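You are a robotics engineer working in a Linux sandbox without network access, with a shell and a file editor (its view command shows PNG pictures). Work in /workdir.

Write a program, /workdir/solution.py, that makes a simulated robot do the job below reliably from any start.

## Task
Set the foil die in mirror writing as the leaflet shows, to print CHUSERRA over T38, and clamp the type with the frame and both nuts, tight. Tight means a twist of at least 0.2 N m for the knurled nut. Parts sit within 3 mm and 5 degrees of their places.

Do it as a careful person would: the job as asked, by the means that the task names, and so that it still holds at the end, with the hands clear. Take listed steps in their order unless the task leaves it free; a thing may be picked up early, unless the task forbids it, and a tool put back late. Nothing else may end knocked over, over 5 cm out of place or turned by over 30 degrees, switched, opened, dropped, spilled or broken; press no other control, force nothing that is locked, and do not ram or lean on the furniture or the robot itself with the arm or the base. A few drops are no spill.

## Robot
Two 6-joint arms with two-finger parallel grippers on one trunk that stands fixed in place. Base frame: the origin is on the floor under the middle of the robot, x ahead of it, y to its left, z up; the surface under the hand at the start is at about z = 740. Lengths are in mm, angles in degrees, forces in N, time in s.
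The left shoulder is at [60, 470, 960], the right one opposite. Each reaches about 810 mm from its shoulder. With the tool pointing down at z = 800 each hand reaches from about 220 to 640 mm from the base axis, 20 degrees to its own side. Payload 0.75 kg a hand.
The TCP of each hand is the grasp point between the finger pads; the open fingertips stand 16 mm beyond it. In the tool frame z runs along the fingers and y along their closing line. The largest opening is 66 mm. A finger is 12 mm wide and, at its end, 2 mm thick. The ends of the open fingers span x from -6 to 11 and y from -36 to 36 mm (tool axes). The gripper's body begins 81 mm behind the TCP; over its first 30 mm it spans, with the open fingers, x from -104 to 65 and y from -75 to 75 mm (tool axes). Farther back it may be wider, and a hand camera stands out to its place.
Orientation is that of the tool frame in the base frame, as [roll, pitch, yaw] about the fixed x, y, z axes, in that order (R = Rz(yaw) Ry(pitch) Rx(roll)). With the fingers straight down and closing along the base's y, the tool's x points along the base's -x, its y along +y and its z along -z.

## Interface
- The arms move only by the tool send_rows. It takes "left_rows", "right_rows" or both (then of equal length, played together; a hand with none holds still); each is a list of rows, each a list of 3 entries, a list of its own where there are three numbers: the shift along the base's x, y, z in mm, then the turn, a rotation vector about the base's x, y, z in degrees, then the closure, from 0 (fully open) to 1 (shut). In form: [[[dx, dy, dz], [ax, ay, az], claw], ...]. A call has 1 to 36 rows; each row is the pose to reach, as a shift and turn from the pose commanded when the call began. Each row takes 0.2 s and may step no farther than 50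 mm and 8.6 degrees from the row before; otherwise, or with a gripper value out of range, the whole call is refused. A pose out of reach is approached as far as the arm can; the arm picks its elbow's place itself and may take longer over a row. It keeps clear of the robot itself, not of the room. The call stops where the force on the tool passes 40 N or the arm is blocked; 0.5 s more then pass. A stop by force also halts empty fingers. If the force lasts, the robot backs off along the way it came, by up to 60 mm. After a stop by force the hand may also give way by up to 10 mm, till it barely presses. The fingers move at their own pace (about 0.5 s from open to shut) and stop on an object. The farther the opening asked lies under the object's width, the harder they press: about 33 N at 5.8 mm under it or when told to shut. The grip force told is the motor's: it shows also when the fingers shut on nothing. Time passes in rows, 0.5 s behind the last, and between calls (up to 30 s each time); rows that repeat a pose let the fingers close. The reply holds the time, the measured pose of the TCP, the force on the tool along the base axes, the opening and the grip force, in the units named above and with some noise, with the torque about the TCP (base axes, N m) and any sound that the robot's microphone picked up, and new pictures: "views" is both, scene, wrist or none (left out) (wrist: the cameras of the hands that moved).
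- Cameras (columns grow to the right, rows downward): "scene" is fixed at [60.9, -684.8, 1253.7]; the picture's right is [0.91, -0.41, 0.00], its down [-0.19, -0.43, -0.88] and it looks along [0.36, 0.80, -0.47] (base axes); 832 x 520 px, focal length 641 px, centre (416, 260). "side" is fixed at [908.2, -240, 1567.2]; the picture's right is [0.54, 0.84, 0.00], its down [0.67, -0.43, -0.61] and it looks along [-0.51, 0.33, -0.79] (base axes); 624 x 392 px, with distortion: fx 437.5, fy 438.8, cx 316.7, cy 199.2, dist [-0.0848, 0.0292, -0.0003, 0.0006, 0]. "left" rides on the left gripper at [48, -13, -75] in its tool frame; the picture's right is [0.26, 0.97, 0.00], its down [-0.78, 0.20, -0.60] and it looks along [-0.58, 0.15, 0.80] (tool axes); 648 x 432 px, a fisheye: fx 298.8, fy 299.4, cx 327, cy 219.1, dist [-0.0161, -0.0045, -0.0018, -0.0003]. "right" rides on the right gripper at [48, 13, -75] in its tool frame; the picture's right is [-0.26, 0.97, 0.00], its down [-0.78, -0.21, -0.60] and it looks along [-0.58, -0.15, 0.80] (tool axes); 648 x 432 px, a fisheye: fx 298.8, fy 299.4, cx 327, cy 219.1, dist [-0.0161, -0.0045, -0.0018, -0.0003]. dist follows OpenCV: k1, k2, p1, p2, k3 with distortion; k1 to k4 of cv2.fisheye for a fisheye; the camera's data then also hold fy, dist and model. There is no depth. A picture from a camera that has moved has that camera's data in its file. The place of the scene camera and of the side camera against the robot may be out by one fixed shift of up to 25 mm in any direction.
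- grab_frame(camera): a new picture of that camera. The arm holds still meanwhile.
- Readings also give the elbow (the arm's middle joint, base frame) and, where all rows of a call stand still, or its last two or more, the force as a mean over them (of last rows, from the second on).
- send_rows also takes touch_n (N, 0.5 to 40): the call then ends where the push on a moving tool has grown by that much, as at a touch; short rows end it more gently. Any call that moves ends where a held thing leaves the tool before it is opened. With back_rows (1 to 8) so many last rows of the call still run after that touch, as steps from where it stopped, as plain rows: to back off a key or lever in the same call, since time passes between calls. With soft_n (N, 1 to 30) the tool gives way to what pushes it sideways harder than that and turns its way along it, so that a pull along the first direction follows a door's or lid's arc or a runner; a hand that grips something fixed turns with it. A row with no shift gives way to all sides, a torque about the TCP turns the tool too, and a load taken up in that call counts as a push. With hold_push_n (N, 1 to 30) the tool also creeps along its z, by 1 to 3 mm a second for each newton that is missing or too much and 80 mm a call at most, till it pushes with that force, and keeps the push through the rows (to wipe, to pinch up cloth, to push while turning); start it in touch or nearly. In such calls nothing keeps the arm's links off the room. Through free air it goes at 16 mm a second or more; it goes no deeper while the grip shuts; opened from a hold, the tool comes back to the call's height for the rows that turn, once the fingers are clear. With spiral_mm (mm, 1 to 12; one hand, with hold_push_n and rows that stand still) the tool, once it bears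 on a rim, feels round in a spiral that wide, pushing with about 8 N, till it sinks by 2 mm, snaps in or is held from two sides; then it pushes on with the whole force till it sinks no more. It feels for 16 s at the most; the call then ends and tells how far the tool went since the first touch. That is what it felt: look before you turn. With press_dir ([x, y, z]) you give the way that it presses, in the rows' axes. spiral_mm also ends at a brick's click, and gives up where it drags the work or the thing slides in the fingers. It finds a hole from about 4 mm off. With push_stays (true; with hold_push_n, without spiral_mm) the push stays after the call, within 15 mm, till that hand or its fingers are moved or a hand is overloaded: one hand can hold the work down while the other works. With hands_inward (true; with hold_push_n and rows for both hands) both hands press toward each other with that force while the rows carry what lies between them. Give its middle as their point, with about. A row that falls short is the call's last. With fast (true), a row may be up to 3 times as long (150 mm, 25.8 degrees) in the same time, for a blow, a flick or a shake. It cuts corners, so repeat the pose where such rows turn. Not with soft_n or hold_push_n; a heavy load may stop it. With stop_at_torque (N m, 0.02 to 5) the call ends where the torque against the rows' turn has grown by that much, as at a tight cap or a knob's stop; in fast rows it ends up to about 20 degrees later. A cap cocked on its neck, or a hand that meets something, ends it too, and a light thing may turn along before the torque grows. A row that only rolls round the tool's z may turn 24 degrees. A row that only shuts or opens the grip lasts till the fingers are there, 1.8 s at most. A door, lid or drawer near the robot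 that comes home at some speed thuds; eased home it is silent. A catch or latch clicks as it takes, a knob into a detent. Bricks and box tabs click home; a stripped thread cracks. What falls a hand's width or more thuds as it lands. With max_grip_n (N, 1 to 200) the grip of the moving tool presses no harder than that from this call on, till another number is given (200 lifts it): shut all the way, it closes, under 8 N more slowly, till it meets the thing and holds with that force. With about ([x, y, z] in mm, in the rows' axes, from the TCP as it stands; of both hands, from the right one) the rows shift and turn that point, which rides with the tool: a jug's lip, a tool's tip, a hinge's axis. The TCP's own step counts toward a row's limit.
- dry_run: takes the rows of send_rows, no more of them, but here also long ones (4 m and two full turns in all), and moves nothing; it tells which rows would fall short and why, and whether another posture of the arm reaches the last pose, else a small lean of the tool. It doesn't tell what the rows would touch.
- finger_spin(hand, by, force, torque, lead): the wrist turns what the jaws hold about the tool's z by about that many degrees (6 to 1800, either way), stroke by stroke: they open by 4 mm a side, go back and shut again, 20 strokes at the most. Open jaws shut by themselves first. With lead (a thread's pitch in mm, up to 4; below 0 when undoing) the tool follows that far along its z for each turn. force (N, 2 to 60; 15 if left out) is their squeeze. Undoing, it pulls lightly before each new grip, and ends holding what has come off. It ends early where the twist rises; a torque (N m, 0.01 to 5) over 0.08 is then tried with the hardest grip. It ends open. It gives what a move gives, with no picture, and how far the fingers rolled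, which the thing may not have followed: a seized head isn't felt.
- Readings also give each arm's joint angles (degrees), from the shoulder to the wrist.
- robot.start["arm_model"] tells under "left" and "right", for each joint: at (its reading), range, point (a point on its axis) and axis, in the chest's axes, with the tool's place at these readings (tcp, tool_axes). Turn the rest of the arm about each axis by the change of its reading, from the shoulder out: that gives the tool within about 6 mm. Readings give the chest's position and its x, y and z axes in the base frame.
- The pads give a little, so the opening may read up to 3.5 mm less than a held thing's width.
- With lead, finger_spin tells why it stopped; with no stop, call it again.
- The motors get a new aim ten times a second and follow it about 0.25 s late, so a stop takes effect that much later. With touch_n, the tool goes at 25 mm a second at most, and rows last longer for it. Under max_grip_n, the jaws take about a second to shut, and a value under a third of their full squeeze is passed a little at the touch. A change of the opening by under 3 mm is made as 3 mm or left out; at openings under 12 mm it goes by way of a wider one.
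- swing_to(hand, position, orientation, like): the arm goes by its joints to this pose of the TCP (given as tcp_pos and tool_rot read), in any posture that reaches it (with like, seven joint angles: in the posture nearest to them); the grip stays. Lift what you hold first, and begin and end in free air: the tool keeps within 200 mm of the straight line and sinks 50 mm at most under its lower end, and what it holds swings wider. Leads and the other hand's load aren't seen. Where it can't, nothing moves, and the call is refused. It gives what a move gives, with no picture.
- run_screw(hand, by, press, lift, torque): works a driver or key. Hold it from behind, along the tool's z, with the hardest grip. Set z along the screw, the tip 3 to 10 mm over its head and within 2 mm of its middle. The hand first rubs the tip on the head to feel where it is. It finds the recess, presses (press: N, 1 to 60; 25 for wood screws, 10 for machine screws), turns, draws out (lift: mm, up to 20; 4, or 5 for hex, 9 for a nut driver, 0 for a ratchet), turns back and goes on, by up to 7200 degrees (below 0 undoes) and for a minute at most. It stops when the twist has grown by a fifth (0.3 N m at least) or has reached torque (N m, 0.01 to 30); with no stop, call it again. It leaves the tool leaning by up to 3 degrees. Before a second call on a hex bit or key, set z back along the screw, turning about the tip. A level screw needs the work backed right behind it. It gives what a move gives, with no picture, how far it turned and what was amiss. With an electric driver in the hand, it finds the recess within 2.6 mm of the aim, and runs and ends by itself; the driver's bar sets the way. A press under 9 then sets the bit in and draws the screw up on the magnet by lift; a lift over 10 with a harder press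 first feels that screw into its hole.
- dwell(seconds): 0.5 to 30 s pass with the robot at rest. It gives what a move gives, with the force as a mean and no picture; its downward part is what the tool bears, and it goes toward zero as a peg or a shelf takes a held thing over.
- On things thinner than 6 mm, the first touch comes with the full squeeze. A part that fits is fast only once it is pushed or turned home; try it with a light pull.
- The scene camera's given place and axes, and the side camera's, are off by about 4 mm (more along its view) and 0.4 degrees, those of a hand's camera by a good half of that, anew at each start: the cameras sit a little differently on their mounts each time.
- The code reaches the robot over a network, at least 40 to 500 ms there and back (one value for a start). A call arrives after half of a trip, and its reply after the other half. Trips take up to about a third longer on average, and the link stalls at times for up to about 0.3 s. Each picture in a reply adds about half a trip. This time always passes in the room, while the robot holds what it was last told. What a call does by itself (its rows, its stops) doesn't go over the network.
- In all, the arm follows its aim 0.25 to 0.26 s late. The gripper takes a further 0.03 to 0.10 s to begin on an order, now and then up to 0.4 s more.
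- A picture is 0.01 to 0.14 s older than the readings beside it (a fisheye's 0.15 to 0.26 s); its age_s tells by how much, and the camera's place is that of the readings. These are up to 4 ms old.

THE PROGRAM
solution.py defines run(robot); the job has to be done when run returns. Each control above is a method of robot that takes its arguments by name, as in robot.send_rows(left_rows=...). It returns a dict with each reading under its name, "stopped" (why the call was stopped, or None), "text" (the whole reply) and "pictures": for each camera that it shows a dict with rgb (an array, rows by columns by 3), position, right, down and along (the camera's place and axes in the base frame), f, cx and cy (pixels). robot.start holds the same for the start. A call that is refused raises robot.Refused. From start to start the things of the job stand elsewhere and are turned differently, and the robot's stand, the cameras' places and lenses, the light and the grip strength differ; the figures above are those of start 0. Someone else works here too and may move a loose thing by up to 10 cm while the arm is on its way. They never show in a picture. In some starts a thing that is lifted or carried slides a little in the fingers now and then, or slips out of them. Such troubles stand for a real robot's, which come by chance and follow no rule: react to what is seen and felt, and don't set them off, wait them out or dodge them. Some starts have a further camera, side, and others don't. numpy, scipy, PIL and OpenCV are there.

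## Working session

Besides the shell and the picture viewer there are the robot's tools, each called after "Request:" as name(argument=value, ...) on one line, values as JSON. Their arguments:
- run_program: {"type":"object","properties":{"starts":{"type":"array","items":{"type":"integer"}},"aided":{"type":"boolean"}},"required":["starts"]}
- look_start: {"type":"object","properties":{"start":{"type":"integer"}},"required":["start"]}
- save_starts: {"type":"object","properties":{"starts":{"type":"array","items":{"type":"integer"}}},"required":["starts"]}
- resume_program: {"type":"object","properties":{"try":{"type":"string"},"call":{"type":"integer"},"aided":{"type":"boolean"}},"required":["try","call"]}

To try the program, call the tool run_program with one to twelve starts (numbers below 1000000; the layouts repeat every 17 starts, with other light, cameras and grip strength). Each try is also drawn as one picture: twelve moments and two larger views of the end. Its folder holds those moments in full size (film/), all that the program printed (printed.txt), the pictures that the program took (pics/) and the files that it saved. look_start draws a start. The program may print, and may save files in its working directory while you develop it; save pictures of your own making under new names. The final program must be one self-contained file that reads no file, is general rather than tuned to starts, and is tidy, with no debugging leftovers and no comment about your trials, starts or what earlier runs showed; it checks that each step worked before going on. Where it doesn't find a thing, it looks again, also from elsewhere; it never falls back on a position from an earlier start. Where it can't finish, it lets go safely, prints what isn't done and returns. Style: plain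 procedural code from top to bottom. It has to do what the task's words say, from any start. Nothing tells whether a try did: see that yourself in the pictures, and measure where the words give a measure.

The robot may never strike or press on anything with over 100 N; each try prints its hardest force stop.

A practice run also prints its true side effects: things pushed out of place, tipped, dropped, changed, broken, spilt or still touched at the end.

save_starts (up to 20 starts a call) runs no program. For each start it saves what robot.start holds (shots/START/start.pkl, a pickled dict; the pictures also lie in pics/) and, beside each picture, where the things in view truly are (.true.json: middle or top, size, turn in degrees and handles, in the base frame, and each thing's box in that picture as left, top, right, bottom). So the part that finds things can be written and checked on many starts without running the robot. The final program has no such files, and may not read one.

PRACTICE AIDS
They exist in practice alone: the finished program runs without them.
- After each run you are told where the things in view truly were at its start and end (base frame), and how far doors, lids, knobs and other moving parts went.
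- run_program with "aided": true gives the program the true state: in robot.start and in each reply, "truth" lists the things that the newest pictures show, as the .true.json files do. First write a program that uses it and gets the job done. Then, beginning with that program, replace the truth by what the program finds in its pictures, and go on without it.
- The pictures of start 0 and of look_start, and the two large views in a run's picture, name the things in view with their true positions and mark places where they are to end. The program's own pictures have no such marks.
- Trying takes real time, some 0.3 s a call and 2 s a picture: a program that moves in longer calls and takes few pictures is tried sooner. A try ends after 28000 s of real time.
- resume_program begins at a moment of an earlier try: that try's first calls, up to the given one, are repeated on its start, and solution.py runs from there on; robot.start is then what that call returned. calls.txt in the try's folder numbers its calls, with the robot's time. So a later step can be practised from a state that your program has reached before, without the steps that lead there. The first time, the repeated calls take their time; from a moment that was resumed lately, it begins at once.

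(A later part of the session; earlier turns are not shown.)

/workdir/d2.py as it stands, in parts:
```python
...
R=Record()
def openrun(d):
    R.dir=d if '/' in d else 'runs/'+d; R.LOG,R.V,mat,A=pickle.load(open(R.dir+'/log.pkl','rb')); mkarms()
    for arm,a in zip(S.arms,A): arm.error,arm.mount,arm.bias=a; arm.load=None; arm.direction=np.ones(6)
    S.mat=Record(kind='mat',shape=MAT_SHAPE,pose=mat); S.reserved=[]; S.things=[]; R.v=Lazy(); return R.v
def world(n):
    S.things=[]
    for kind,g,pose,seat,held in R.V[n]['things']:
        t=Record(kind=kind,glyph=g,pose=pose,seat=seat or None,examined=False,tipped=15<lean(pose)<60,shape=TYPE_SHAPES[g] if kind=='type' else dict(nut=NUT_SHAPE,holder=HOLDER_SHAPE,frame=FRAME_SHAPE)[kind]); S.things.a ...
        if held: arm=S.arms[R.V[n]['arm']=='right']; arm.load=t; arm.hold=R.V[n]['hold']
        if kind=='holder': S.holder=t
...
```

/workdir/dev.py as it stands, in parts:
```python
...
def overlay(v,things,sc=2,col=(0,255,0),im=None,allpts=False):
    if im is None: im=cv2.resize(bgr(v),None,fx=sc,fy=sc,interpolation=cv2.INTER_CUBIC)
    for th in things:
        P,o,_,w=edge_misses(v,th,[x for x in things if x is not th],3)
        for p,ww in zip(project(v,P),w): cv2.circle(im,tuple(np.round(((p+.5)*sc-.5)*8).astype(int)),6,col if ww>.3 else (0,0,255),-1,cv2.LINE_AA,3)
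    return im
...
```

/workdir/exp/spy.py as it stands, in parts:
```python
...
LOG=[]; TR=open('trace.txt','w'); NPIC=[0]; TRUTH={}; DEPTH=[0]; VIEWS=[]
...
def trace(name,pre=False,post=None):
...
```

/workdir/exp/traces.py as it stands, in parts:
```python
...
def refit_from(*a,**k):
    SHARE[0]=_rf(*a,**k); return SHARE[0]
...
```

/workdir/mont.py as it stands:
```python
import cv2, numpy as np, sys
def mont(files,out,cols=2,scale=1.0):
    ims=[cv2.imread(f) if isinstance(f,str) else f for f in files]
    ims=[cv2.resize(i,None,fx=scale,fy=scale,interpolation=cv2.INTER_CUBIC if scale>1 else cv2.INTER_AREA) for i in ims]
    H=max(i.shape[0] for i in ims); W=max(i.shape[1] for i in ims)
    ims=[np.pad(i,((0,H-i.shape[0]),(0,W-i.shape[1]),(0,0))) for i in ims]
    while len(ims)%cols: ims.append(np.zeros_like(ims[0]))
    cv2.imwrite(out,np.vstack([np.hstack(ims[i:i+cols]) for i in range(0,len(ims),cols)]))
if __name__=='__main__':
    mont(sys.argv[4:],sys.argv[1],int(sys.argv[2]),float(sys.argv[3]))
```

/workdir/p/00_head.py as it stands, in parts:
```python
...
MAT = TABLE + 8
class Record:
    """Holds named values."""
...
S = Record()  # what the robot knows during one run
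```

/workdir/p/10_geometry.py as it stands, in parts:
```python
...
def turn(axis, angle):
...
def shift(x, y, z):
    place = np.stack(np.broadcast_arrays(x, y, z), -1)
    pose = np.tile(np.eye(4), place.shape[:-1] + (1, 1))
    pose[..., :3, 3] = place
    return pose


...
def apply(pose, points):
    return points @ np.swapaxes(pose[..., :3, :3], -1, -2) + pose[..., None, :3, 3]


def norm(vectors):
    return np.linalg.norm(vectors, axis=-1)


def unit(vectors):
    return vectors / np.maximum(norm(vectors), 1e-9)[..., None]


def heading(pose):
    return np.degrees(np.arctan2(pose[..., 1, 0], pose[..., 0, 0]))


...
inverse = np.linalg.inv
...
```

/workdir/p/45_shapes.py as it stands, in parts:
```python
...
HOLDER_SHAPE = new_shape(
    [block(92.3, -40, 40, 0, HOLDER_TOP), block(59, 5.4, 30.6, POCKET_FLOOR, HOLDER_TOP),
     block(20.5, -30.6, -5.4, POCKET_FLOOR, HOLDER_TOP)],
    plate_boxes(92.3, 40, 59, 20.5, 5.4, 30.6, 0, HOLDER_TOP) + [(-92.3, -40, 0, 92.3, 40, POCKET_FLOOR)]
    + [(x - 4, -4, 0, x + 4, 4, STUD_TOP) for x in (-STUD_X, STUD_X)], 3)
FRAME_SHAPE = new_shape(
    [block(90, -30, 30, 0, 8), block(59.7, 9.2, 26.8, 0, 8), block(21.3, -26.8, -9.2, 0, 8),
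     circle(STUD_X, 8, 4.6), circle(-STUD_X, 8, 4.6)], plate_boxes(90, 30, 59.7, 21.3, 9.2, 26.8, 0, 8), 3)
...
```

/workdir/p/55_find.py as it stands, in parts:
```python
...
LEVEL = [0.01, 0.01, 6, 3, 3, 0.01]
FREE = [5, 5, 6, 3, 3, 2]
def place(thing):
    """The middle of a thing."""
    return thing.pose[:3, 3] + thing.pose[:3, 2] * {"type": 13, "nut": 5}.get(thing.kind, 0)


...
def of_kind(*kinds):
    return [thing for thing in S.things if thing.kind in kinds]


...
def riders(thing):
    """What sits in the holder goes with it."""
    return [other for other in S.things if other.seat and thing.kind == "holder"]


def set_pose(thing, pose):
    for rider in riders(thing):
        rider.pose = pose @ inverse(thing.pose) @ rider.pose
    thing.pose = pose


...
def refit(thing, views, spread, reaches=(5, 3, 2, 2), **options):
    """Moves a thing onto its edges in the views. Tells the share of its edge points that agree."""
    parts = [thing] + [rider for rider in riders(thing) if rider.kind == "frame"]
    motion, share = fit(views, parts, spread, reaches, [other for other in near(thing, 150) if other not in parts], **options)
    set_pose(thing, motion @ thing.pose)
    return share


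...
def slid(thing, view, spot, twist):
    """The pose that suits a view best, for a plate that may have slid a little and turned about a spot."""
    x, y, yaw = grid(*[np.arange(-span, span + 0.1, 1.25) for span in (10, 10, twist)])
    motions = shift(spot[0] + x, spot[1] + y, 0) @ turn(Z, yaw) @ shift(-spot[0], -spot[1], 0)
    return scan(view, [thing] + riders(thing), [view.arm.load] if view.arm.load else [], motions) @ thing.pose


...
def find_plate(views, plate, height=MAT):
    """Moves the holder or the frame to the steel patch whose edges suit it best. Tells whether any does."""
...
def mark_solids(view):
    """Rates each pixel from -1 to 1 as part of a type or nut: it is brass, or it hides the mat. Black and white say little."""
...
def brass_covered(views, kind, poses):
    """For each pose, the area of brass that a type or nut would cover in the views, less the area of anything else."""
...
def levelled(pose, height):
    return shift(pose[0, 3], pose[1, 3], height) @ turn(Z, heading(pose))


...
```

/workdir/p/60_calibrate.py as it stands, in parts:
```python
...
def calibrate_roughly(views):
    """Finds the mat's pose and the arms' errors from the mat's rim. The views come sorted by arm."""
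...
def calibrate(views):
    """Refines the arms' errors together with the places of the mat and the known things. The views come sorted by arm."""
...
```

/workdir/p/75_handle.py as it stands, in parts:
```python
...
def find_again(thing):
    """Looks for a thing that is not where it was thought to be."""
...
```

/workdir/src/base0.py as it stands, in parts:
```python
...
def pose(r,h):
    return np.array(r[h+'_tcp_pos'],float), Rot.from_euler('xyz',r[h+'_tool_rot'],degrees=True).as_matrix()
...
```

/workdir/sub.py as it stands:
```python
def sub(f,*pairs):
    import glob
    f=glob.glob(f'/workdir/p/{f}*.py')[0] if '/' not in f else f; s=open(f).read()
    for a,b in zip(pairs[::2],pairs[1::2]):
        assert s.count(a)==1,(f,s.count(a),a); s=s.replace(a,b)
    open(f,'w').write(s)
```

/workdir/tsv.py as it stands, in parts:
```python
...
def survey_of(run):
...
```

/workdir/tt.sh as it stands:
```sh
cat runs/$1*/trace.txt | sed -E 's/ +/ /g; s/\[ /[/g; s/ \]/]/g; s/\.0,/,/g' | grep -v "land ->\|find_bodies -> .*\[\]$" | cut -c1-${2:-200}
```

```bash
cd /workdir; cat runs/022_start5/printed.txt; bash tt.sh 022 170 | grep -v "see_holder\|in_holder" | awk '!/stroke/ || ++n%4==0 || $5>0.15' | head -120
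```

```text
 0 1315 ===== bringing the holder within reach
 0 1315 ===== setting type C
 0 1315 ===== setting type H
 0 1315 ===== setting type U
 0 1315 ===== setting type S
 0 1315 ===== setting type E
 0 1315 ===== setting type R
 0 1315 ===== setting type R
 0 1315 ===== setting type A
 0 1315 ===== setting type T
 0 1315 ===== setting type 3
 0 1315 ===== setting type 8
 0 1315 ===== lining up the type
 4 1339 see_type -> H True 0.5 v0 
 4 1339 see_type -> A True 1.9 v2 
 4 1339 see_type -> E True 1.7 v0 
 4 1339 see_type -> U True 1.3 v0 
 4 1339 see_type -> 8 False 1.7 v0 
 8 1360 see_type -> 8 True 1.2 v3 
 8 1360 see_type -> C False -0.0 v1 
 13 1385 see_type -> C True -0.0 v6 
 13 1385 see_type -> R True 2.1 v0 
 13 1385 see_type -> T True 0.0 v1 
 13 1385 see_type -> S True 2.0 v0 
 13 1385 see_type -> 3 True 0.7 v0 
 13 1385 see_type -> R True 2.2 v0 
 13 1385 slide_type <R [439.6 112.3 774.6] yaw -106.4 lean 0 |R d[-1.4 -1.7 -0.4] yaw -106 tilt 0>
 14 1388 see_type -> R True 2.4 v9 
 23 1410 see_type -> R True 0.4 v10 
 27 1433 see_type -> H True 0.5 v12 
 27 1433 see_type -> A True 0.1 v13 
 27 1433 see_type -> E True 1.7 v11 
 27 1433 see_type -> U True 1.3 v11 
 27 1433 see_type -> 8 False 1.2 v11 
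 31 1455 see_type -> 8 True 1.4 v14 
 31 1455 see_type -> C False -0.0 v12 
 36 1480 see_type -> C True -0.0 v17 
 36 1480 see_type -> R True 2.1 v11 
 36 1480 see_type -> T True -0.2 v12 
 36 1480 see_type -> S True 2.0 v11 
 36 1480 see_type -> 3 True 0.7 v11 
 36 1480 see_type -> R True 0.2 v11 
 36 1480 slide_type <R [435.6 98.7 774.6] yaw -106.4 lean 0 |R d[-1.4 -1.3 -0.4] yaw -106 tilt 0>
 37 1483 see_type -> R True 2.1 v20 
 48 1513 see_type -> R True 2.2 v21 
 52 1536 see_type -> H True 0.5 v22 
 52 1536 see_type -> A True 0.1 v24 
 52 1536 see_type -> E True 2.2 v22 
 52 1536 see_type -> U True 1.3 v22 
 52 1536 see_type -> 8 False 1.4 v22 
 56 1558 see_type -> 8 True 1.2 v25 
 56 1558 see_type -> C False -0.0 v23 
 61 1583 see_type -> C True -0.0 v28 
 61 1583 see_type -> R True 2.2 v22 
 61 1583 see_type -> T True 0.0 v23 
 61 1583 see_type -> S True 2.0 v22 
 61 1583 see_type -> 3 True 0.7 v22 
 61 1583 see_type -> R True 0.2 v22 
 61 1583 slide_type <E [431.6 84.7 774.5] yaw -106.3 lean 0 |E d[-1.4 -1.3 -0.5] yaw -106 tilt 0>
 62 1586 see_type -> E True 2.2 v31 
 73 1616 see_type -> E True 1.1 v32 
 77 1639 see_type -> H True 0.5 v33 
 77 1639 see_type -> A True 0.1 v35 
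 77 1639 see_type -> E True 1.1 v33 
 77 1639 see_type -> U True 1.3 v33 
 77 1639 see_type -> 8 False 1.2 v33 
 81 1660 see_type -> 8 True 1.4 v36 
 81 1660 see_type -> C False -0.0 v34 
 86 1686 see_type -> C True -0.0 v39 
 86 1686 see_type -> R True 0.7 v33 
 86 1686 see_type -> T True 0.0 v34 
 86 1686 see_type -> S True 2.0 v33 
 86 1686 see_type -> 3 True 0.7 v33 
 86 1686 see_type -> R True 0.2 v33 
 86 1686 ===== putting on the frame
 86 1686 advance <frame [545. 268. 752.1] yaw -147.2 lean 0 |frame d[-1. -1. 0.1] yaw -147 tilt 0> seat the frame
 86 1686 plan_move -> plan(left w60.0 j66.0 th0 tw0 SEAT) 
 88 1692 still_there -> True v42 <frame [544.8 268.3 752.1] yaw -147.2 lean 0 |frame d[-1.2 -0.7 0.1] yaw -147 tilt 0> 
 88 1692 find_bodies -> [v42][] 
 97 1722 pick -> True width 59.5 (25s)
 97 1722 seat_frame left seat the frame 0
 98 1728 see_load -> v43 <frame [453.8 64.1 814.1] yaw -106.8 lean 1 |frame d[-2.2 -0.9 0.1] yaw -107 tilt 1> hold [3.1 0.1 16.9] 
 105 1753 height_on_studs -> frame 21.4 likely 21.0 s0.83 v44 <frame [412.8 84.9 773.2] yaw -106.2 lean 0 |frame d[-1.2 -1.1 0.2] yaw -106 tilt 0> 
 105 1753 ===== putting on the first nut
 105 1753 advance <nut [355.6 146.9 753.1] yaw 29.0 lean 0 |nut d[-1.4 -1.1 0.1] yaw -38 tilt 0> seat the first nut
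 105 1753 plan_move -> plan(left w24.6 j34.6 th0 tw0 SEAT) 
 107 1760 still_there -> True v45 <nut [355. 146.9 753.1] yaw 29.0 lean 0 |nut d[-2. -1.1 0.1] yaw -38 tilt 0> 
 107 1760 find_bodies -> [v45][] 
 113 1779 pick -> True width 24.8 (17s)
 113 1779 seat_nut left seat the first nut 0
 114 1785 see_load -> v46 <nut [388. 6.8 837.1] yaw -76.1 lean 1 |nut d[-1. -1.2 1.1] yaw -143 tilt 1> hold [2.6 -0.1 17.5] 
 118 1800 feel_in left
 119 1800 STOPPED stopped in row 2 (left hand): it sank and bears again, or is held from two sides; the commanded pose is now the measured one
 121 1812 height_on_studs -> nut 37.1 likely 36.0 s0.67 v47 <nut [391.9 13.3 790.] yaw -106.1 lean 0 |nut d[-1.1 -0.7 1.] yaw -166 tilt 0> 
 121 1812 ===== putting on the second nut
 121 1812 advance <nut [358.3 -199.2 753.] yaw -13.8 lean 0 |nut d[-0.7 -1.2 -0.] yaw -164 tilt 0> seat the second nut
 121 1812 plan_move -> plan(right w24.6 j34.6 th0 tw0 put) (6s)
 125 1831 still_there -> True v48 <nut [358.5 -199.6 753.] yaw -13.8 lean 0 |nut d[-0.5 -1.6 0.] yaw -164 tilt 0> 
 125 1831 find_bodies -> [v48][] 
 134 1861 pick -> True width 24.1 (29s)
 134 1861 put_down right plan(right w24.6 j34.6 th0 tw0 put)
 135 1866 see_load -> v49 <nut [373.1 -34.9 797.3] yaw 0.3 lean 1 |nut d[-0.9 -1.9 1.3] yaw -150 tilt 1> hold [1.9 -0. 17.6] 
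 135 1866 find_bodies -> [v49][] 
 139 1877 still_there -> True v50 <nut [370. -39.1 753.1] yaw 0.1 lean 0 |nut d[-1. -1.1 0.1] yaw -149 tilt 0> 
 139 1877 advance <nut [370. -39.1 753.1] yaw 0.1 lean 0 |nut d[-1. -1.1 0.1] yaw -149 tilt 0> seat the second nut
 139 1877 plan_move -> plan(left w24.6 j34.6 th10 tw0 SEAT) 
 142 1890 still_there -> True v51 <nut [368.9 -38.8 753.1] yaw 0.1 lean 0 |nut d[-2.1 -0.8 0.1] yaw -149 tilt 0> 
 142 1890 find_bodies -> [v51][] 
 151 1920 pick -> True width 23.4 (25s)
 151 1920 seat_nut left seat the second nut 0
 152 1924 see_load -> v52 <nut [432.1 156.6 834.6] yaw 44.0 lean 1 |nut d[-1.9 -0.4 0.6] yaw -115 tilt 1> hold [4.4 0. 17.4] 
 154 1932 feel_in left
 155 1932 STOPPED stopped in row 2 (left hand): it sank and bears again, or is held from two sides; the commanded pose is now the measured one
 157 1943 height_on_studs -> nut 36.8 likely 36.0 s0.71 v53 <nut [434.3 157. 789.8] yaw -106.3 lean 0 |nut d[-1.7 -1. 0.8] yaw -113 tilt 0> 
 157 1943 ===== tightening the first nut
 201 2030 stroke -> 0.09 at 89/90 w 23.3 f 22.6 d[-1.4 -0.6 0.9] (18s)
 230 2078 turn_nut -> the first nut 0.19 False (183s)
 242 2116 height_on_studs -> nut 36.4 likely 36.0 s0.69 v57 <nut [390.9 12.2 788.9] yaw -106.4 lean 0 |nut d[-2.1 -1.8 1.9] yaw -62 tilt 0> 
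 242 2116 turn_nut -> the first nut 0.19 False (24s)
 258 2155 stroke -> 0.09 at 90/90 w 25.0 f 22.7 d[-0.7 -0.2 -0.4] (16s)
```

View /workdir/runs/022_start5/film.png

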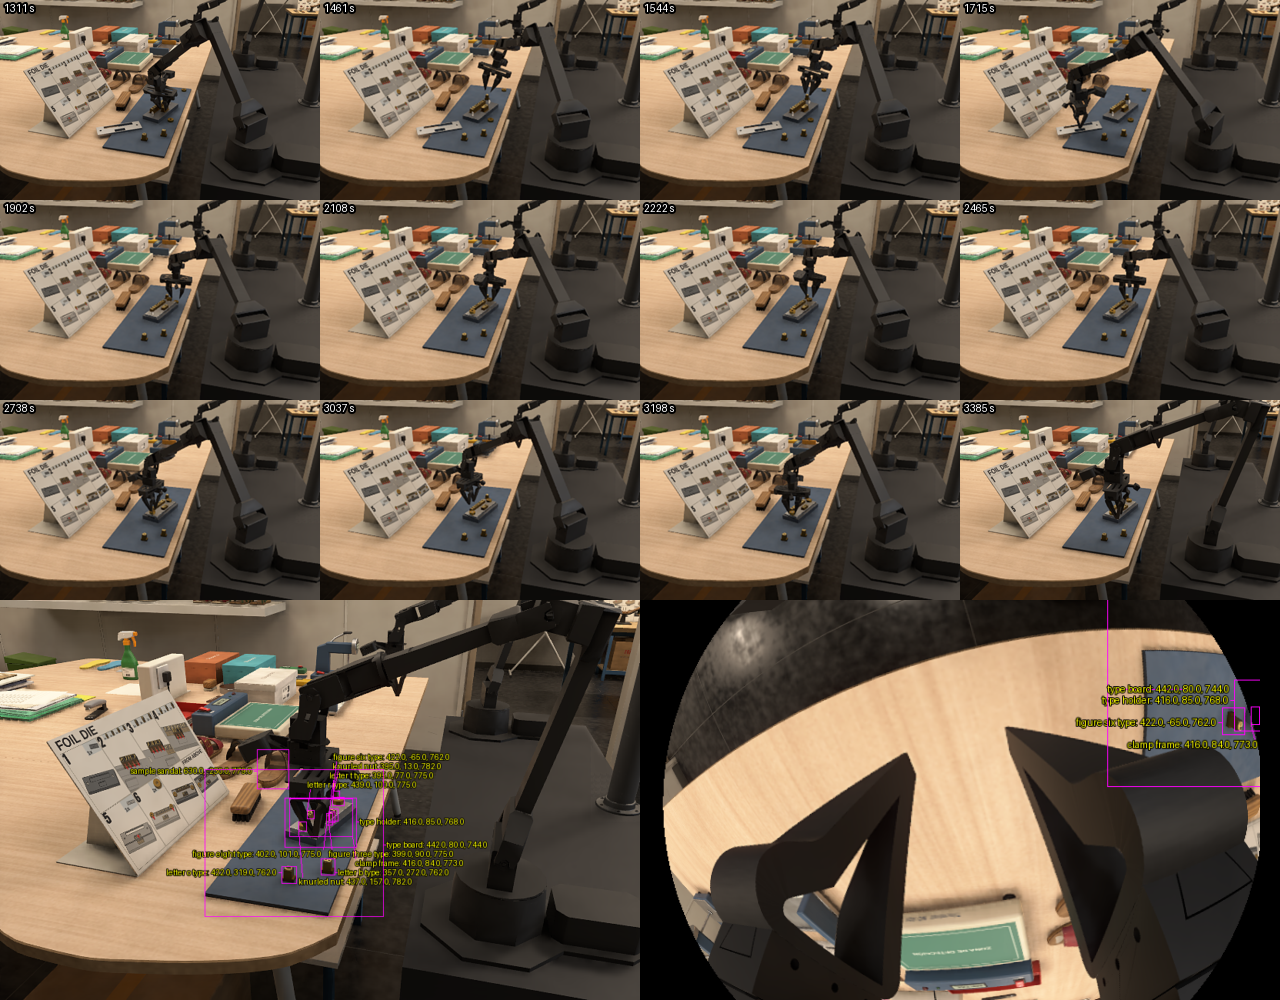

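```bash
cd /workdir && cat runs/022_start5/printed.txt; bash tt.sh 022 110 | grep -v "see_holder\|in_holder" | awk '$1>157' | sed 's/stroke -> //; s/turn_nut -> //' | cut -d' ' -f2,4- ; tail -5 runs/022_start5/calls.txt | cut -c1-250
```

```text
174 0.10 at 90/90 w 23.3 f 23.2 d[-0.7 -0.7 0.3] (18s)
183 0.08 at 90/90 w 23.3 f 23.3 d[-0.9 -0.6 0.3] (15s)
192 0.09 at 90/90 w 23.3 f 22.7 d[-0.9 -0.5 0.3] (19s)
201 0.09 at 89/90 w 23.3 f 22.6 d[-1.4 -0.6 0.9] (18s)
210 0.09 at 90/90 w 23.3 f 22.9 d[-1.5 -0.5 1.3] (17s)
219 0.08 at 90/90 w 23.3 f 23.6 d[-2.2 -0.4 1.4] (18s)
228 0.09 at 90/90 w 23.3 f 23.3 d[-2.4 -0.3 2.8] (18s)
230 the first nut 0.19 False (183s)
242 height_on_studs -> nut 36.4 likely 36.0 s0.69 v57 <nut [390.9 12.2 788.9] yaw -106.4 lean 0 |nut d[-
242 the first nut 0.19 False (24s)
258 0.09 at 90/90 w 25.0 f 22.7 d[-0.7 -0.2 -0.4] (16s)
264 0.07 at 45/90 w 23.3 f 22.6 d[-4.7 -1.8 0.1] (9s)
273 0.10 at 89/90 w 23.3 f 22.7 d[-2.1 0.1 -0.1] (18s)
282 0.11 at 90/90 w 23.2 f 22.3 d[-2.2 0.3 1.7] (16s)
284 the first nut 0.19 False (98s)
300 0.10 at 89/90 w 23.2 f 23.2 d[-1. -0.6 1.8] (16s)
309 0.10 at 89/90 w 23.2 f 22.9 d[-1.3 -0.3 0.7] (17s)
318 0.09 at 90/90 w 23.2 f 23.1 d[-1.9 -0.4 1.8] (17s)
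327 0.10 at 90/90 w 23.3 f 22.9 d[-1.2 -0.3 1.1] (18s)
336 0.10 at 90/90 w 23.2 f 22.7 d[-1.7 -0.6 3.1] (17s)
338 the first nut 0.19 False (131s)
350 0.05 at 90/90 w 23.3 f 22.9 d[0.7 0.7 -0.6] (16s)
359 0.07 at 90/90 w 23.2 f 22.8 d[0.5 0.8 0.8] (18s)
368 0.10 at 90/90 w 23.2 f 22.7 d[0.4 0.8 2.1] (17s)
377 0.08 at 90/90 w 23.2 f 23.1 d[0.3 0.6 1.4] (19s)
386 0.08 at 90/90 w 23.2 f 23.2 d[0.2 1. 0.6] (19s)
395 0.09 at 90/90 w 23.1 f 23.0 d[0.2 0.7 2.1] (17s)
404 0.09 at 89/90 w 23.1 f 22.8 d[-0.4 0.5 2.9] (19s)
406 the first nut 0.19 False (175s)
422 0.08 at 90/90 w 23.2 f 23.2 d[0.3 0.1 -0.3] (15s)
431 0.07 at 90/90 w 23.2 f 23.6 d[0.3 -0.2 1.3] (18s)
440 0.10 at 90/90 w 23.2 f 23.1 d[0.4 -0.5 2.5] (18s)
442 the first nut 0.19 False (86s)
458 0.17 at 89/90 w 23.2 f 23.8 d[-0.3 0.9 -1.1] (16s)
463 0.34 at 18/90 w 23.4 f 22.6 d[-0.3 -0.1 0.8] (5s)
465 height_on_studs -> nut 29.0 likely 29.0 s0.75 v67 <nut [394. 11.4 781.5] yaw -105.3 lean 0 |nut d[-1
465 the first nut 0.19 True (50s)
465 ===== tightening the second nut
478 0.07 at 90/90 w 24.8 f 23.0 d[-0.1 -0.6 -0.5] (15s)
487 0.09 at 90/90 w 24.8 f 22.8 d[0. -0.9 0.7] (13s)
496 0.08 at 90/90 w 24.6 f 23.2 d[-0.1 -0.7 0.7] (13s)
505 0.07 at 90/90 w 24.5 f 22.7 d[0.1 -0.9 1.] (16s)
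514 0.11 at 90/90 w 24.2 f 23.4 d[0. -1.6 1.5] (15s)
516 the second nut 0.19 False (110s)
527 0.07 at 90/90 w 23.3 f 22.9 d[-0.9 -1.3 -0.2] (16s)
536 0.07 at 89/90 w 23.2 f 22.8 d[-0.9 -1.2 -0.] (16s)
545 0.13 at 90/90 w 23.2 f 23.1 d[-1.2 -2.3 1.4] (17s)
554 0.12 at 89/90 w 23.2 f 22.5 d[-1.2 -2.4 1.1] (18s)
562 0.09 at 74/90 w 23.2 f 23.0 d[-0.5 -2.8 1.3] (14s)
564 the second nut 0.19 False (119s)
576 0.05 at 90/90 w 24.8 f 23.0 d[-0.6 -0.6 -0.] (15s)
585 0.08 at 90/90 w 24.8 f 23.2 d[-0.7 -0.3 -0.3] (15s)
594 0.09 at 90/90 w 24.6 f 23.2 d[-0.8 -1.1 -0.2] (17s)
603 0.07 at 90/90 w 24.4 f 23.3 d[-0.7 -1. 0.] (13s)
612 0.08 at 90/90 w 24.2 f 22.2 d[-0.7 -1.9 0.2] (15s)
621 0.07 at 90/90 w 23.3 f 22.4 d[-0.8 -1.2 -0.] (17s)
630 0.07 at 90/90 w 23.2 f 22.9 d[-0.6 -0.9 0.1] (15s)
639 0.09 at 90/90 w 23.2 f 22.9 d[-0.7 -1.1 0.1] (16s)
641 the second nut 0.19 False (174s)
656 0.12 at 90/90 w 23.2 f 23.4 d[-1. -0.1 -0.3] (18s)
665 0.11 at 90/90 w 23.2 f 23.4 d[-0.9 1. -0.2] (17s)
675 0.14 at 89/90 w 23.2 f 22.8 d[-1.1 0.3 -0.4] (21s)
684 0.17 at 90/90 w 23.2 f 23.0 d[-1.2 0.6 -0.3] (19s)
691 0.22 at 37/90 w 23.2 f 23.2 d[-0.8 0.5 -0.3] (12s)
693 height_on_studs raises Mishap('the holder is not where it was')
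693 turn_nut raises Mishap('the holder is not where it was')
693 recover
693 find_again <holder [414.3 82.5 768.] yaw -105.7 lean 0 |holder d[-1.7 -2.5 0.] yaw -106 tilt 0>
697 locate <holder [414.3 82.5 768.] yaw -105.7 lean 0 |holder d[-1.7 -2.5 0.] yaw -106 tilt 0> [v76 v77
697 find_plate -> True <holder [414.2 82.9 768.] yaw -106.0 lean 0 |holder d[-1.8 -2.1 -0.] yaw -106 til
711 0.21 at 26/90 w 24.3 f 23.0 d[-0.5 -0.2 -0.4] (11s)
713 height_on_studs raises Mishap('the holder is not where it was')
713 turn_nut raises Mishap('the holder is not where it was')
713 recover
713 find_again <holder [414.1 83.5 768.] yaw -106.2 lean 0 |holder d[-1.9 -1.5 0.] yaw -106 tilt 0>
717 locate <holder [414.1 83.5 768.] yaw -106.2 lean 0 |holder d[-1.9 -1.5 0.] yaw -106 tilt 0> [v81 v82
717 find_plate -> True <holder [414.4 82.9 768.] yaw -106.0 lean 0 |holder d[-1.6 -2.1 -0.] yaw -106 til
725 0.24 at 33/90 w 23.2 f 22.8 d[-0.2 0.9 0.] (12s)
727 height_on_studs raises Mishap('the holder is not where it was')
727 turn_nut raises Mishap('the holder is not where it was')
727 recover
727 find_again <holder [414.1 82.7 768.] yaw -106.0 lean 0 |holder d[-1.9 -2.3 0.] yaw -106 tilt 0>
731 locate <holder [414.1 82.7 768.] yaw -106.0 lean 0 |holder d[-1.9 -2.3 0.] yaw -106 tilt 0> [v86 v87
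731 find_plate -> True <holder [414.6 83.2 768.] yaw -106.0 lean 0 |holder d[-1.4 -1.8 -0.] yaw -106 til
743 0.21 at 18/90 w 24.8 f 23.2 d[0.1 0.1 0.6] (9s)
745 height_on_studs -> nut 29.8 likely 29.0 s0.62 v90 <nut [434.9 155.4 782.8] yaw -106.1 lean 0 |nut d[
745 the second nut 0.19 True (37s)
745 ===== tightening the first nut
759 0.32 at 15/90 w 24.0 f 22.7 d[0. -0.1 0.5] (15s)
761 height_on_studs -> nut 31.9 likely 29.0 s0.75 v92 <nut [393.1 10.5 784.6] yaw -106.1 lean 0 |nut d[-
763 height_on_studs -> nut 32.9 likely 29.0 s0.46 v93 <nut [393.1 10.8 785.7] yaw -106.3 lean 0 |nut d[-
763 height_on_studs -> nut 28.3 likely 29.0 s0.53 v94 <nut [393.6 11.6 781.4] yaw -106.2 lean 0 |nut d[-
763 the first nut 0.3 True (47s)
763 ===== tightening the second nut
787 0.37 at 76/90 w 24.1 f 23.0 d[-0.3 1.7 -0.2] (80s)
789 height_on_studs -> nut 29.5 likely 29.0 s0.73 v96 <nut [435.2 155.5 782.7] yaw -106.4 lean 0 |nut d[
789 the second nut 0.3 True (94s)
789 ===== tightening the first nut
802 0.35 at 19/90 w 23.9 f 22.9 d[-0.9 -2.8 2.4] (16s)
804 height_on_studs -> nut 30.1 likely 29.0 s0.63 v98 <nut [393.1 11.1 782.8] yaw -106.2 lean 0 |nut d[-
804 the first nut 0.3 True (37s)
804 ===== tightening the second nut
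818 0.41 at 31/90 w 24.1 f 23.2 d[-1.3 -0.5 0.] (25s)
820 height_on_studs raises Mishap('the holder is not where it was')
820 turn_nut raises Mishap('the holder is not where it was')
820 recover
820 find_again <holder [414.1 83.5 768.] yaw -106.4 lean 0 |holder d[-1.9 -1.5 0.] yaw -106 tilt 0>
824 locate <holder [414.1 83.5 768.] yaw -106.4 lean 0 |holder d[-1.9 -1.5 0.] yaw -106 tilt 0> [v101 v1
824 find_plate -> True <holder [414.3 83.1 768.] yaw -106.2 lean 0 |holder d[-1.7 -1.9 -0.] yaw -106 til
839 0.39 at 31/90 w 23.9 f 22.9 d[-0.8 0.5 -0.2] (25s)
841 height_on_studs raises Mishap('the holder is not where it was')
841 turn_nut raises Mishap('the holder is not where it was')
841 recover
841 find_again <holder [414.3 83.3 768.] yaw -106.1 lean 0 |holder d[-1.7 -1.7 0.] yaw -106 tilt 0>
845 locate <holder [414.3 83.3 768.] yaw -106.1 lean 0 |holder d[-1.7 -1.7 0.] yaw -106 tilt 0> [v106 v1
845 find_plate -> True <holder [414.2 82.9 768.] yaw -106.2 lean 0 |holder d[-1.8 -2.1 -0.] yaw -106 til
860 0.32 at 35/90 w 24.0 f 23.0 d[-1.2 0.7 -0.2] (30s)
862 height_on_studs -> nut 29.3 likely 29.0 s0.54 v110 <nut [435.2 155.6 782.3] yaw -106.1 lean 0 |nut d
862 the second nut 0.3 True (47s)
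1220 3374.8 s send_rows
1221 3375.9 s send_rows
1222 3377.1 s send_rows
1223 3380.9 s send_rows
1224 3385.0 s send_rows
```

```bash
cd /workdir && grep -n "see_holder" runs/022_start5/trace.txt | sed -E 's/ +/ /g' | awk '{print $2,$6,$NF}' | awk '$1>150' | tr '\n' ';' ; cat > t.py <<'EOF'
from d2 import *
v=openrun('022_start5')
ims=[]
for n in (75,85,92,100):
    world(n); im=overlay(v[n],[t for t in S.things if t.kind in('holder','frame','nut')],sc=2)
    ims.append(cv2.resize(im[:700,200:1100],None,fx=.8,fy=.8,interpolation=cv2.INTER_AREA))
cv2.imwrite('v/a.png',np.vstack([np.hstack(ims[:2]),np.hstack(ims[2:])]))
for i in range(232,242):
    k,kw,r=R.LOG[i]; print(i,r['left_grip_width'],r['left_tcp_pos'],r['left_force'])
EOF
python3 t.py
```

```text
152 v52 s0.62;157 v53 s0.53;159 v54 s0.86;231 v56 s0.86;242 v57 s0.86;243 v58 s0.85;285 v60 s0.86;339 v62 s0.94;407 v64 s0.97;443 v66 s0.95;465 v67 s0.91;466 v68 s0.64;517 v70 s0.61;565 v72 s0.60;642 v74 s0.39;693 Mishap('the was');698 v79 s0.35;713 Mishap('the was');718 v84 s0.36;727 Mishap('the was');732 v89 s0.58;745 v90 s0.36;746 v91 s0.75;761 v92 s0.86;763 v93 s0.82;763 v94 s0.81;764 v95 s0.38;789 v96 s0.73;791 v97 s0.72;804 v98 s0.82;805 v99 s0.37;820 Mishap('the was');825 v104 s0.36;841 Mishap('the was');846 v109 s0.37;862 v110 s0.38;232 33.3 [387.6, 12.8, 809.3] [-12.7, 16.3, 2.2]
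233 33.3 [390.5, 8.4, 815.4] [3.9, -4.5, 5.1]
234 33.3 [391.3, 10.5, 814.4] [3.3, -5.0, 4.9]
235 33.3 [389.3, 11.9, 810.2] [-6.3, 7.2, 3.6]
236 33.3 [389.3, 11.8, 810.9] [-6.6, 9.2, 3.0]
237 33.3 [391.0, 9.5, 800.0] [2.7, -3.8, 5.5]
238 33.3 [392.6, 7.1, 801.8] [2.3, -3.3, -0.4]
239 19.4 [387.2, 1.7, 801.8] [-0.4, -2.7, 0.3]
240 33.3 [390.7, 4.4, 803.7] [-12.2, 16.5, -1.5]
241 33.3 [391.1, 12.8, 844.3] [12.7, -19.9, -4.4]
```

View /workdir/v/a.png

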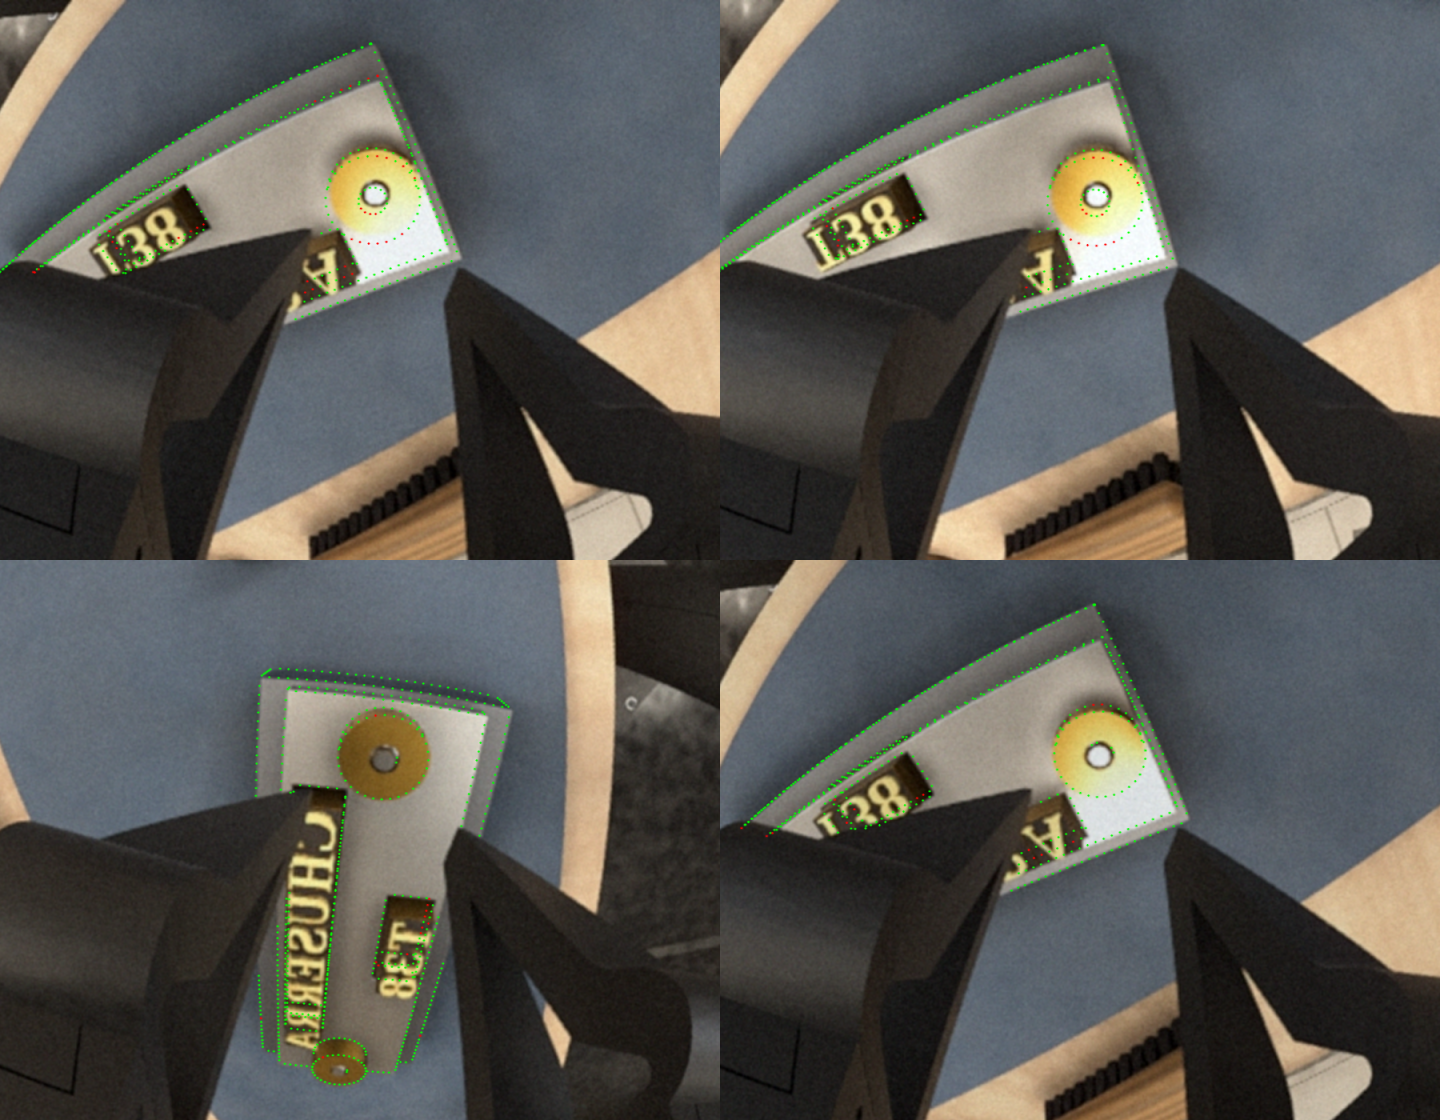

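```bash
cd /workdir && python3 - <<'EOF'
from sub import sub
sub('50','''        weights[crowded.any(1)] = 0
    return points, offsets, slopes, weights
''','''        points, offsets, slopes, weights = (values[~crowded.any(1)] for values in (points, offsets, slopes, weights))
    return points, offsets, slopes, weights
''')
sub('30','''    return sag - arm.direction * friction + arm.bias[(arm.direction > 0).astype(int), np.arange(6)]
''','''    return sag + arm.bias.mean(0) + arm.direction * ((arm.bias[1] - arm.bias[0]) / 2 - friction)
''')
EOF
cat > t.py <<'EOF'
from d2 import *
v=openrun('022_start5')
def wseat(n):
    world(n)
    for t in S.things:
        if t.seat: t.seat=Record(pose=inverse(S.holder.pose)@t.pose)
    for a in S.arms:
        if R.V[n]['arm']!=a.name or not any(h for *_,h in R.V[n]['things']): a.load=None
def hold(view,spot):
    set_pose(S.holder, levelled(S.holder.pose, MAT)); known=S.holder.pose
    return refit_from([known, slid(S.holder, view, spot, 4)], S.holder, [view], [0.2, 0.2, 2, 3, 3, 1.5], (9, 6, 4, 2.5, 2, 2), 0.08, pivot=spot)
for n in [47,53,54,57,60,64,67,68,74,75,76,77,78,80,85,90,92,93,94,96,98,100,101,102,103,110]:
    wseat(n); view=v[n]; tool=view.pose@inverse(view.arm.mount)
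    nut=min([t for t in of_kind('nut') if t.seat],key=lambda t:norm((place(t)-apply(tool,np.array([[0,0,80.]]))[0])[:2]))
    out=[]; P=S.holder.pose
    for d in ((25,0),(0,25),(-20,20)):
        set_pose(S.holder,P@shift(*d,0)); out.append(hold(view,place(nut)))
    set_pose(S.holder,P); s=hold(view,place(nut))
    tz=min([t for t in view.truth if 'nut' in t['name']],key=lambda t:norm(place(nut)-t['centre']))['centre'][2]-5-MAT
    x=nut.seat.pose[0,3]; hs=np.arange(27,43,0.5); poses=S.holder.pose@shift(np.sign(x)*75,0,hs)
    mark_solids(view); view.solid=np.float32(view.brass*view.clear); b=brass_covered([view],'nut',poses)[1]
    res=[]
    for h in (29,33,37,41):
        nut.pose=S.holder.pose@shift(np.sign(x)*75,0,h); sh=refit(nut,[view],[0.01,0.01,0.01,0.3,0.3,3],(4,3,2,2)); res.append('%.1f/%.2f'%((inverse(S.holder.pose)@nut.pose)[2,3],sh))
    ob=np.degrees(np.arccos(unit(view.pose[:3,3]-place(nut))[2]))
    print(n,'hold %.2f'%s,np.array(out),'obl %.0f'%ob,'true',tz,'brass %.1f %.2f'%(hs[b.argmax()],b.max()),*res)
EOF
python3 t.py
```

```text
47 hold 1.00 [0.73 0.19 0.44] obl 16 true 36.0 brass 39.0 0.96 35.5/0.73 36.7/0.89 37.0/0.95 37.3/0.98
53 hold 0.78 [0.51 0.5  0.29] obl 24 true 36.0 brass 32.0 0.34 27.0/0.54 36.5/0.82 36.8/0.84 37.0/0.84
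54 hold 0.88 [0.69 0.36 0.21] obl 19 true 36.0 brass 39.5 0.88 27.5/0.37 37.9/0.88 38.2/0.88 38.4/0.93
57 hold 0.88 [0.62 0.38 0.26] obl 19 true 34.0 brass 37.5 0.87 27.6/0.36 36.1/0.87 36.4/0.89 36.6/0.89
60 hold 0.87 [0.7  0.38 0.25] obl 18 true 33.0 brass 36.5 0.88 34.9/0.83 35.1/0.80 35.3/0.80 35.6/0.87
64 hold 0.99 [0.7  0.14 0.25] obl 18 true 30.0 brass 31.5 0.94 30.5/0.92 30.8/0.98 31.0/0.98 38.7/0.32
67 hold 0.91 [0.71 0.17 0.3 ] obl 17 true 28.0 brass 30.0 0.94 28.4/0.76 29.0/0.92 36.4/0.39 37.2/0.38
68 hold 0.92 [0.76 0.39 0.25] obl 17 true 36.0 brass 39.0 0.92 30.8/0.34 37.6/0.80 37.8/0.80 38.1/0.84
74 hold 0.88 [0.66 0.27 0.34] obl 18 true 31.0 brass 33.5 0.89 32.1/0.80 32.4/0.80 32.8/0.82 36.5/0.37
75 hold 0.74 [0.41 0.65 0.45] obl 19 true 29.0 brass 27.0 0.65 29.1/0.69 29.9/0.70 37.4/0.36 38.5/0.39
76 hold 0.98 [0.83 0.3  0.35] obl 24 true 28.0 brass 30.5 0.63 28.7/0.90 29.0/0.95 37.7/0.38 38.7/0.38
77 hold 0.90 [0.74 0.29 0.26] obl 44 true 28.0 brass 29.5 0.94 28.8/0.97 28.9/0.97 38.4/0.51 38.5/0.51
78 hold 0.90 [0.86 0.39 0.39] obl 45 true 29.0 brass 30.0 0.94 30.6/0.89 30.7/0.89 40.3/0.37 40.7/0.35
80 hold 0.77 [0.65 0.58 0.24] obl 19 true 29.0 brass 31.5 0.96 29.5/0.85 29.7/0.85 37.8/0.37 39.0/0.35
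85 hold 0.77 [0.45 0.63 0.37] obl 19 true 29.0 brass 28.5 0.80 29.6/0.83 29.9/0.82 37.4/0.41 38.7/0.38
90 hold 0.85 [0.69 0.57 0.37] obl 18 true 29.0 brass 30.5 0.93 29.6/0.82 30.1/0.82 35.7/0.37 38.8/0.31
92 hold 0.88 [0.68 0.3  0.28] obl 19 true 28.0 brass 32.0 0.90 30.3/0.87 30.5/0.87 30.7/0.91 39.3/0.29
93 hold 0.85 [0.66 0.28 0.31] obl 5 true 28.0 brass 29.0 0.96 31.0/0.86 32.5/0.93 34.1/0.90 36.0/0.79
94 hold 0.82 [0.57 0.36 0.39] obl 33 true 28.0 brass 29.0 -0.63 28.1/0.57 28.4/0.60 37.9/0.33 38.4/0.30
96 hold 0.76 [0.55 0.43 0.28] obl 20 true 29.0 brass 30.0 0.95 29.0/0.97 29.3/1.00 36.5/0.35 37.8/0.37
98 hold 0.82 [0.64 0.31 0.34] obl 19 true 29.0 brass 31.5 0.90 30.2/0.87 30.4/0.89 30.9/0.89 39.1/0.29
100 hold 0.90 [0.42 0.34 0.21] obl 19 true 29.0 brass 28.5 0.72 28.9/0.80 29.5/0.81 37.2/0.35 38.2/0.31
101 hold 0.97 [0.85 0.36 0.31] obl 24 true 29.0 brass 31.0 0.63 28.9/0.75 29.2/0.96 38.1/0.37 38.9/0.40
102 hold 0.94 [0.75 0.29 0.38] obl 45 true 29.0 brass 29.5 0.95 28.8/0.97 28.9/0.93 38.5/0.52 38.6/0.50
103 hold 0.89 [0.82 0.25 0.67] obl 45 true 29.0 brass 30.0 0.93 30.2/0.78 30.3/0.78 39.6/0.45 40.1/0.43
110 hold 0.91 [0.62 0.36 0.24] obl 18 true 29.0 brass 27.5 0.67 29.0/0.76 29.2/0.71 35.8/0.40 38.7/0.39
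```

```bash
cd /workdir && cat > t.py <<'EOF'
from d2 import *
import re
def wseat(n):
    for a in S.arms: a.load=None
    world(n)
    for t in S.things:
        if t.seat: t.seat=Record(pose=inverse(S.holder.pose)@t.pose)
def hold(view,spot):
    set_pose(S.holder, levelled(S.holder.pose, MAT)); known=S.holder.pose
    return refit_from([known, slid(S.holder, view, spot, 4)], S.holder, [view], [0.2, 0.2, 2, 3, 3, 1.5], (9, 6, 4, 2.5, 2, 2), 0.08, pivot=spot)
rng=np.random.default_rng(0)
for run in ['014_start0','014_start13','015_start1','015_start11','015_start13','015_start14','015_start5','015_start3']:
    v=openrun(run); ns=sorted({int(m) for m in re.findall(r'see_holder -> v(\d+)',open(R.dir+'/trace.txt').read())}); A=[];B=[]; t0=time.time()
    for n in ns[:24]:
        wseat(n); view=v[n]; tool=view.pose@inverse(view.arm.mount); spot=apply(tool,np.array([[0,0,60.]]))[0]; P=S.holder.pose
        A.append(hold(view,spot)); P=S.holder.pose; a=rng.uniform(0,6.3); r=rng.uniform(20,100)
        set_pose(S.holder,P@shift(r*np.cos(a),r*np.sin(a),0)@turn(Z,rng.uniform(-10,10))); s=hold(view,spot)
        if norm((S.holder.pose-P)[:3,3])>5: B.append(s)
    print(run,'true',np.sort(A)[:6],'moved',np.sort(B)[::-1][:6],len(A),'%.0fs'%(time.time()-t0),flush=True)
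EOF
python3 t.py
```

```text
014_start0 true [0.63 0.68 0.7  0.72 0.72 0.74] moved [0.51 0.4  0.32 0.3  0.29 0.26] 24 6s
014_start13 true [0.8  0.89 0.91 0.93] moved [0.75 0.23 0.15 0.09] 4 1s
015_start1 true [0.74 0.74 0.77 0.79 0.85 0.88] moved [0.58 0.43 0.42 0.29 0.28 0.28] 24 5s
015_start11 true [0.88 0.89] moved [0.19 0.13] 2 0s
015_start13 true [0.81 0.87 0.9  0.91 0.92 0.95] moved [0.52 0.27 0.22 0.15 0.14 0.11] 6 1s
015_start14 true [0.91 0.91 0.93 0.94 0.94 0.95] moved [0.63 0.58 0.53 0.44 0.36 0.31] 14 3s
015_start5 true [0.67 0.77 0.85 0.86 0.87 0.89] moved [0.64 0.6  0.45 0.4  0.37 0.33] 24 6s
015_start3 true [] moved [] 0 0s
```

```bash
cd /workdir && python3 - <<'EOF'
from sub import sub
sub('55','''    spread, found = LEVEL if plate.kind == "holder" else FREE, [(0.3, False, plate.pose)]
''','''    spread, found = LEVEL if plate.kind == "holder" else FREE, [(0.5, False, plate.pose)]
    facing = plate.pose[:3, 0] * bool(riders(plate))
''','''            found.append((refit(plate, shown, spread), True, plate.pose))
''','''            found.append((refit(plate, shown, spread) + 0.04 * plate.pose[:3, 0] @ facing, True, plate.pose))
''')
sub('80','''pivot=spot) < 0.3:
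        set_pose(S.holder, known)
        S.holder.moved = True
''','''pivot=spot) < 0.5:
        set_pose(S.holder, known)
''')
sub('75','''    if S.holder.moved:
        find_again(S.holder)
        S.holder.moved = False
''','''    find_again(S.holder)
''','''sets down what they still hold and looks for what they have lost."""''','''sets down what they still hold, and looks for what they have lost and for the holder."""''',
'''(9, 6, 4, 3, 2, 2)) > 0.35''','''(9, 6, 4, 3, 2, 2)) > 0.5''')
sub('90',', target=None, moved=False)',', target=None)')
EOF
cat > t.py <<'EOF'
exec(open('tsv.py').read().split("if __name__")[0])
_b=best_of
def best_of(e,default=None):
    e=list(e)
    if len(e[0])==3 and e[0][1] is False: print('   ',np.array(sorted([x[0] for x in e[1:]])[::-1]),end='')
    return _b(e,default)
import dev; dev.best_of=best_of
for run in sys.argv[1:]:
    V,T=survey_of(run); S.things=[]
    tm=[t for t in T if t['name']=='type board'][0]
    S.mat.pose=shift(tm['centre'][0]+4,tm['centre'][1]-6,MAT)
    calibrate_roughly(V); calibrate(V); print(run,end='')
    for k,sh,nm in (('holder',HOLDER_SHAPE,'type holder'),('frame',FRAME_SHAPE,'clamp frame')):
        p=Record(kind=k,shape=sh,glyph=None,seat=None,pose=np.eye(4)); ok=find_plate(V,p); t=[t for t in T if t['name']==nm][0]
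        if ok: S.things.append(p)
        print(' ',k,ok,p.pose[:2,3]-t['centre'][:2],'%.0f'%((heading(p.pose)-t['yaw']+180)%360-180),end='')
    print(flush=True)
EOF
(python3 t.py 014_start0 015_start1 015_start11 015_start13 015_start14 > /tmp/a.txt &  python3 t.py 015_start2 015_start3 015_start5 015_start7 > /tmp/b.txt; wait); cat /tmp/a.txt /tmp/b.txt
```

```text
014_start0    [0.71 0.46 0.2  0.19 0.13 0.11]  holder True [-0.62  0.71] -0    [0.82 0.64 0.19 0.17 0.15 0.14]  frame True [-0.52  0.02] -1
015_start1    [0.91 0.68 0.04 0.04 0.03 0.03]  holder True [-0.32 -1.87] -0    [0.74 0.57 0.21 0.21 0.04 0.04]  frame True [ 0.06 -2.62] -0
015_start11    [0.86 0.66 0.27 0.27 0.26 0.25]  holder True [1.05 0.85] -0    [0.94 0.78 0.27 0.27 0.2  0.18]  frame True [1.48 0.23] -0
015_start13    [0.86 0.62 0.16 0.15 0.14 0.13]  holder True [-0.11 -1.76] -0    [0.82 0.62 0.18 0.17 0.17 0.16]  frame True [-0.15 -1.51] -0
015_start14    [0.9  0.65 0.15 0.15 0.13 0.13]  holder True [-0.37 -0.3 ] -0    [0.82 0.68 0.23 0.23 0.2  0.18]  frame True [-1.13  0.4 ] -0
015_start2    [0.87 0.57 0.08 0.08 0.07 0.06]  holder True [ 0.04 -2.25] 0    [0.79 0.61 0.24 0.23]  frame True [ 0.08 -3.1 ] 0
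015_start3    [0.81 0.61 0.22 0.18 0.11 0.1 ]  holder True [ 0.81 -0.4 ] -0    [0.75 0.59 0.15 0.15 0.13 0.11]  frame True [0.71 0.56] 0
015_start5    [0.95 0.7  0.28 0.25 0.17 0.17]  holder True [-0.97 -1.33] 0    [0.92 0.75 0.36 0.36 0.23 0.2 ]  frame True [-0.71 -1.07] 0
015_start7    [0.69 0.54 0.16 0.14 0.13 0.12]  holder True [-0.16  1.21] -0    [0.88 0.68 0.22 0.17 0.15 0.14]  frame True [-0.67  0.23] 0
```

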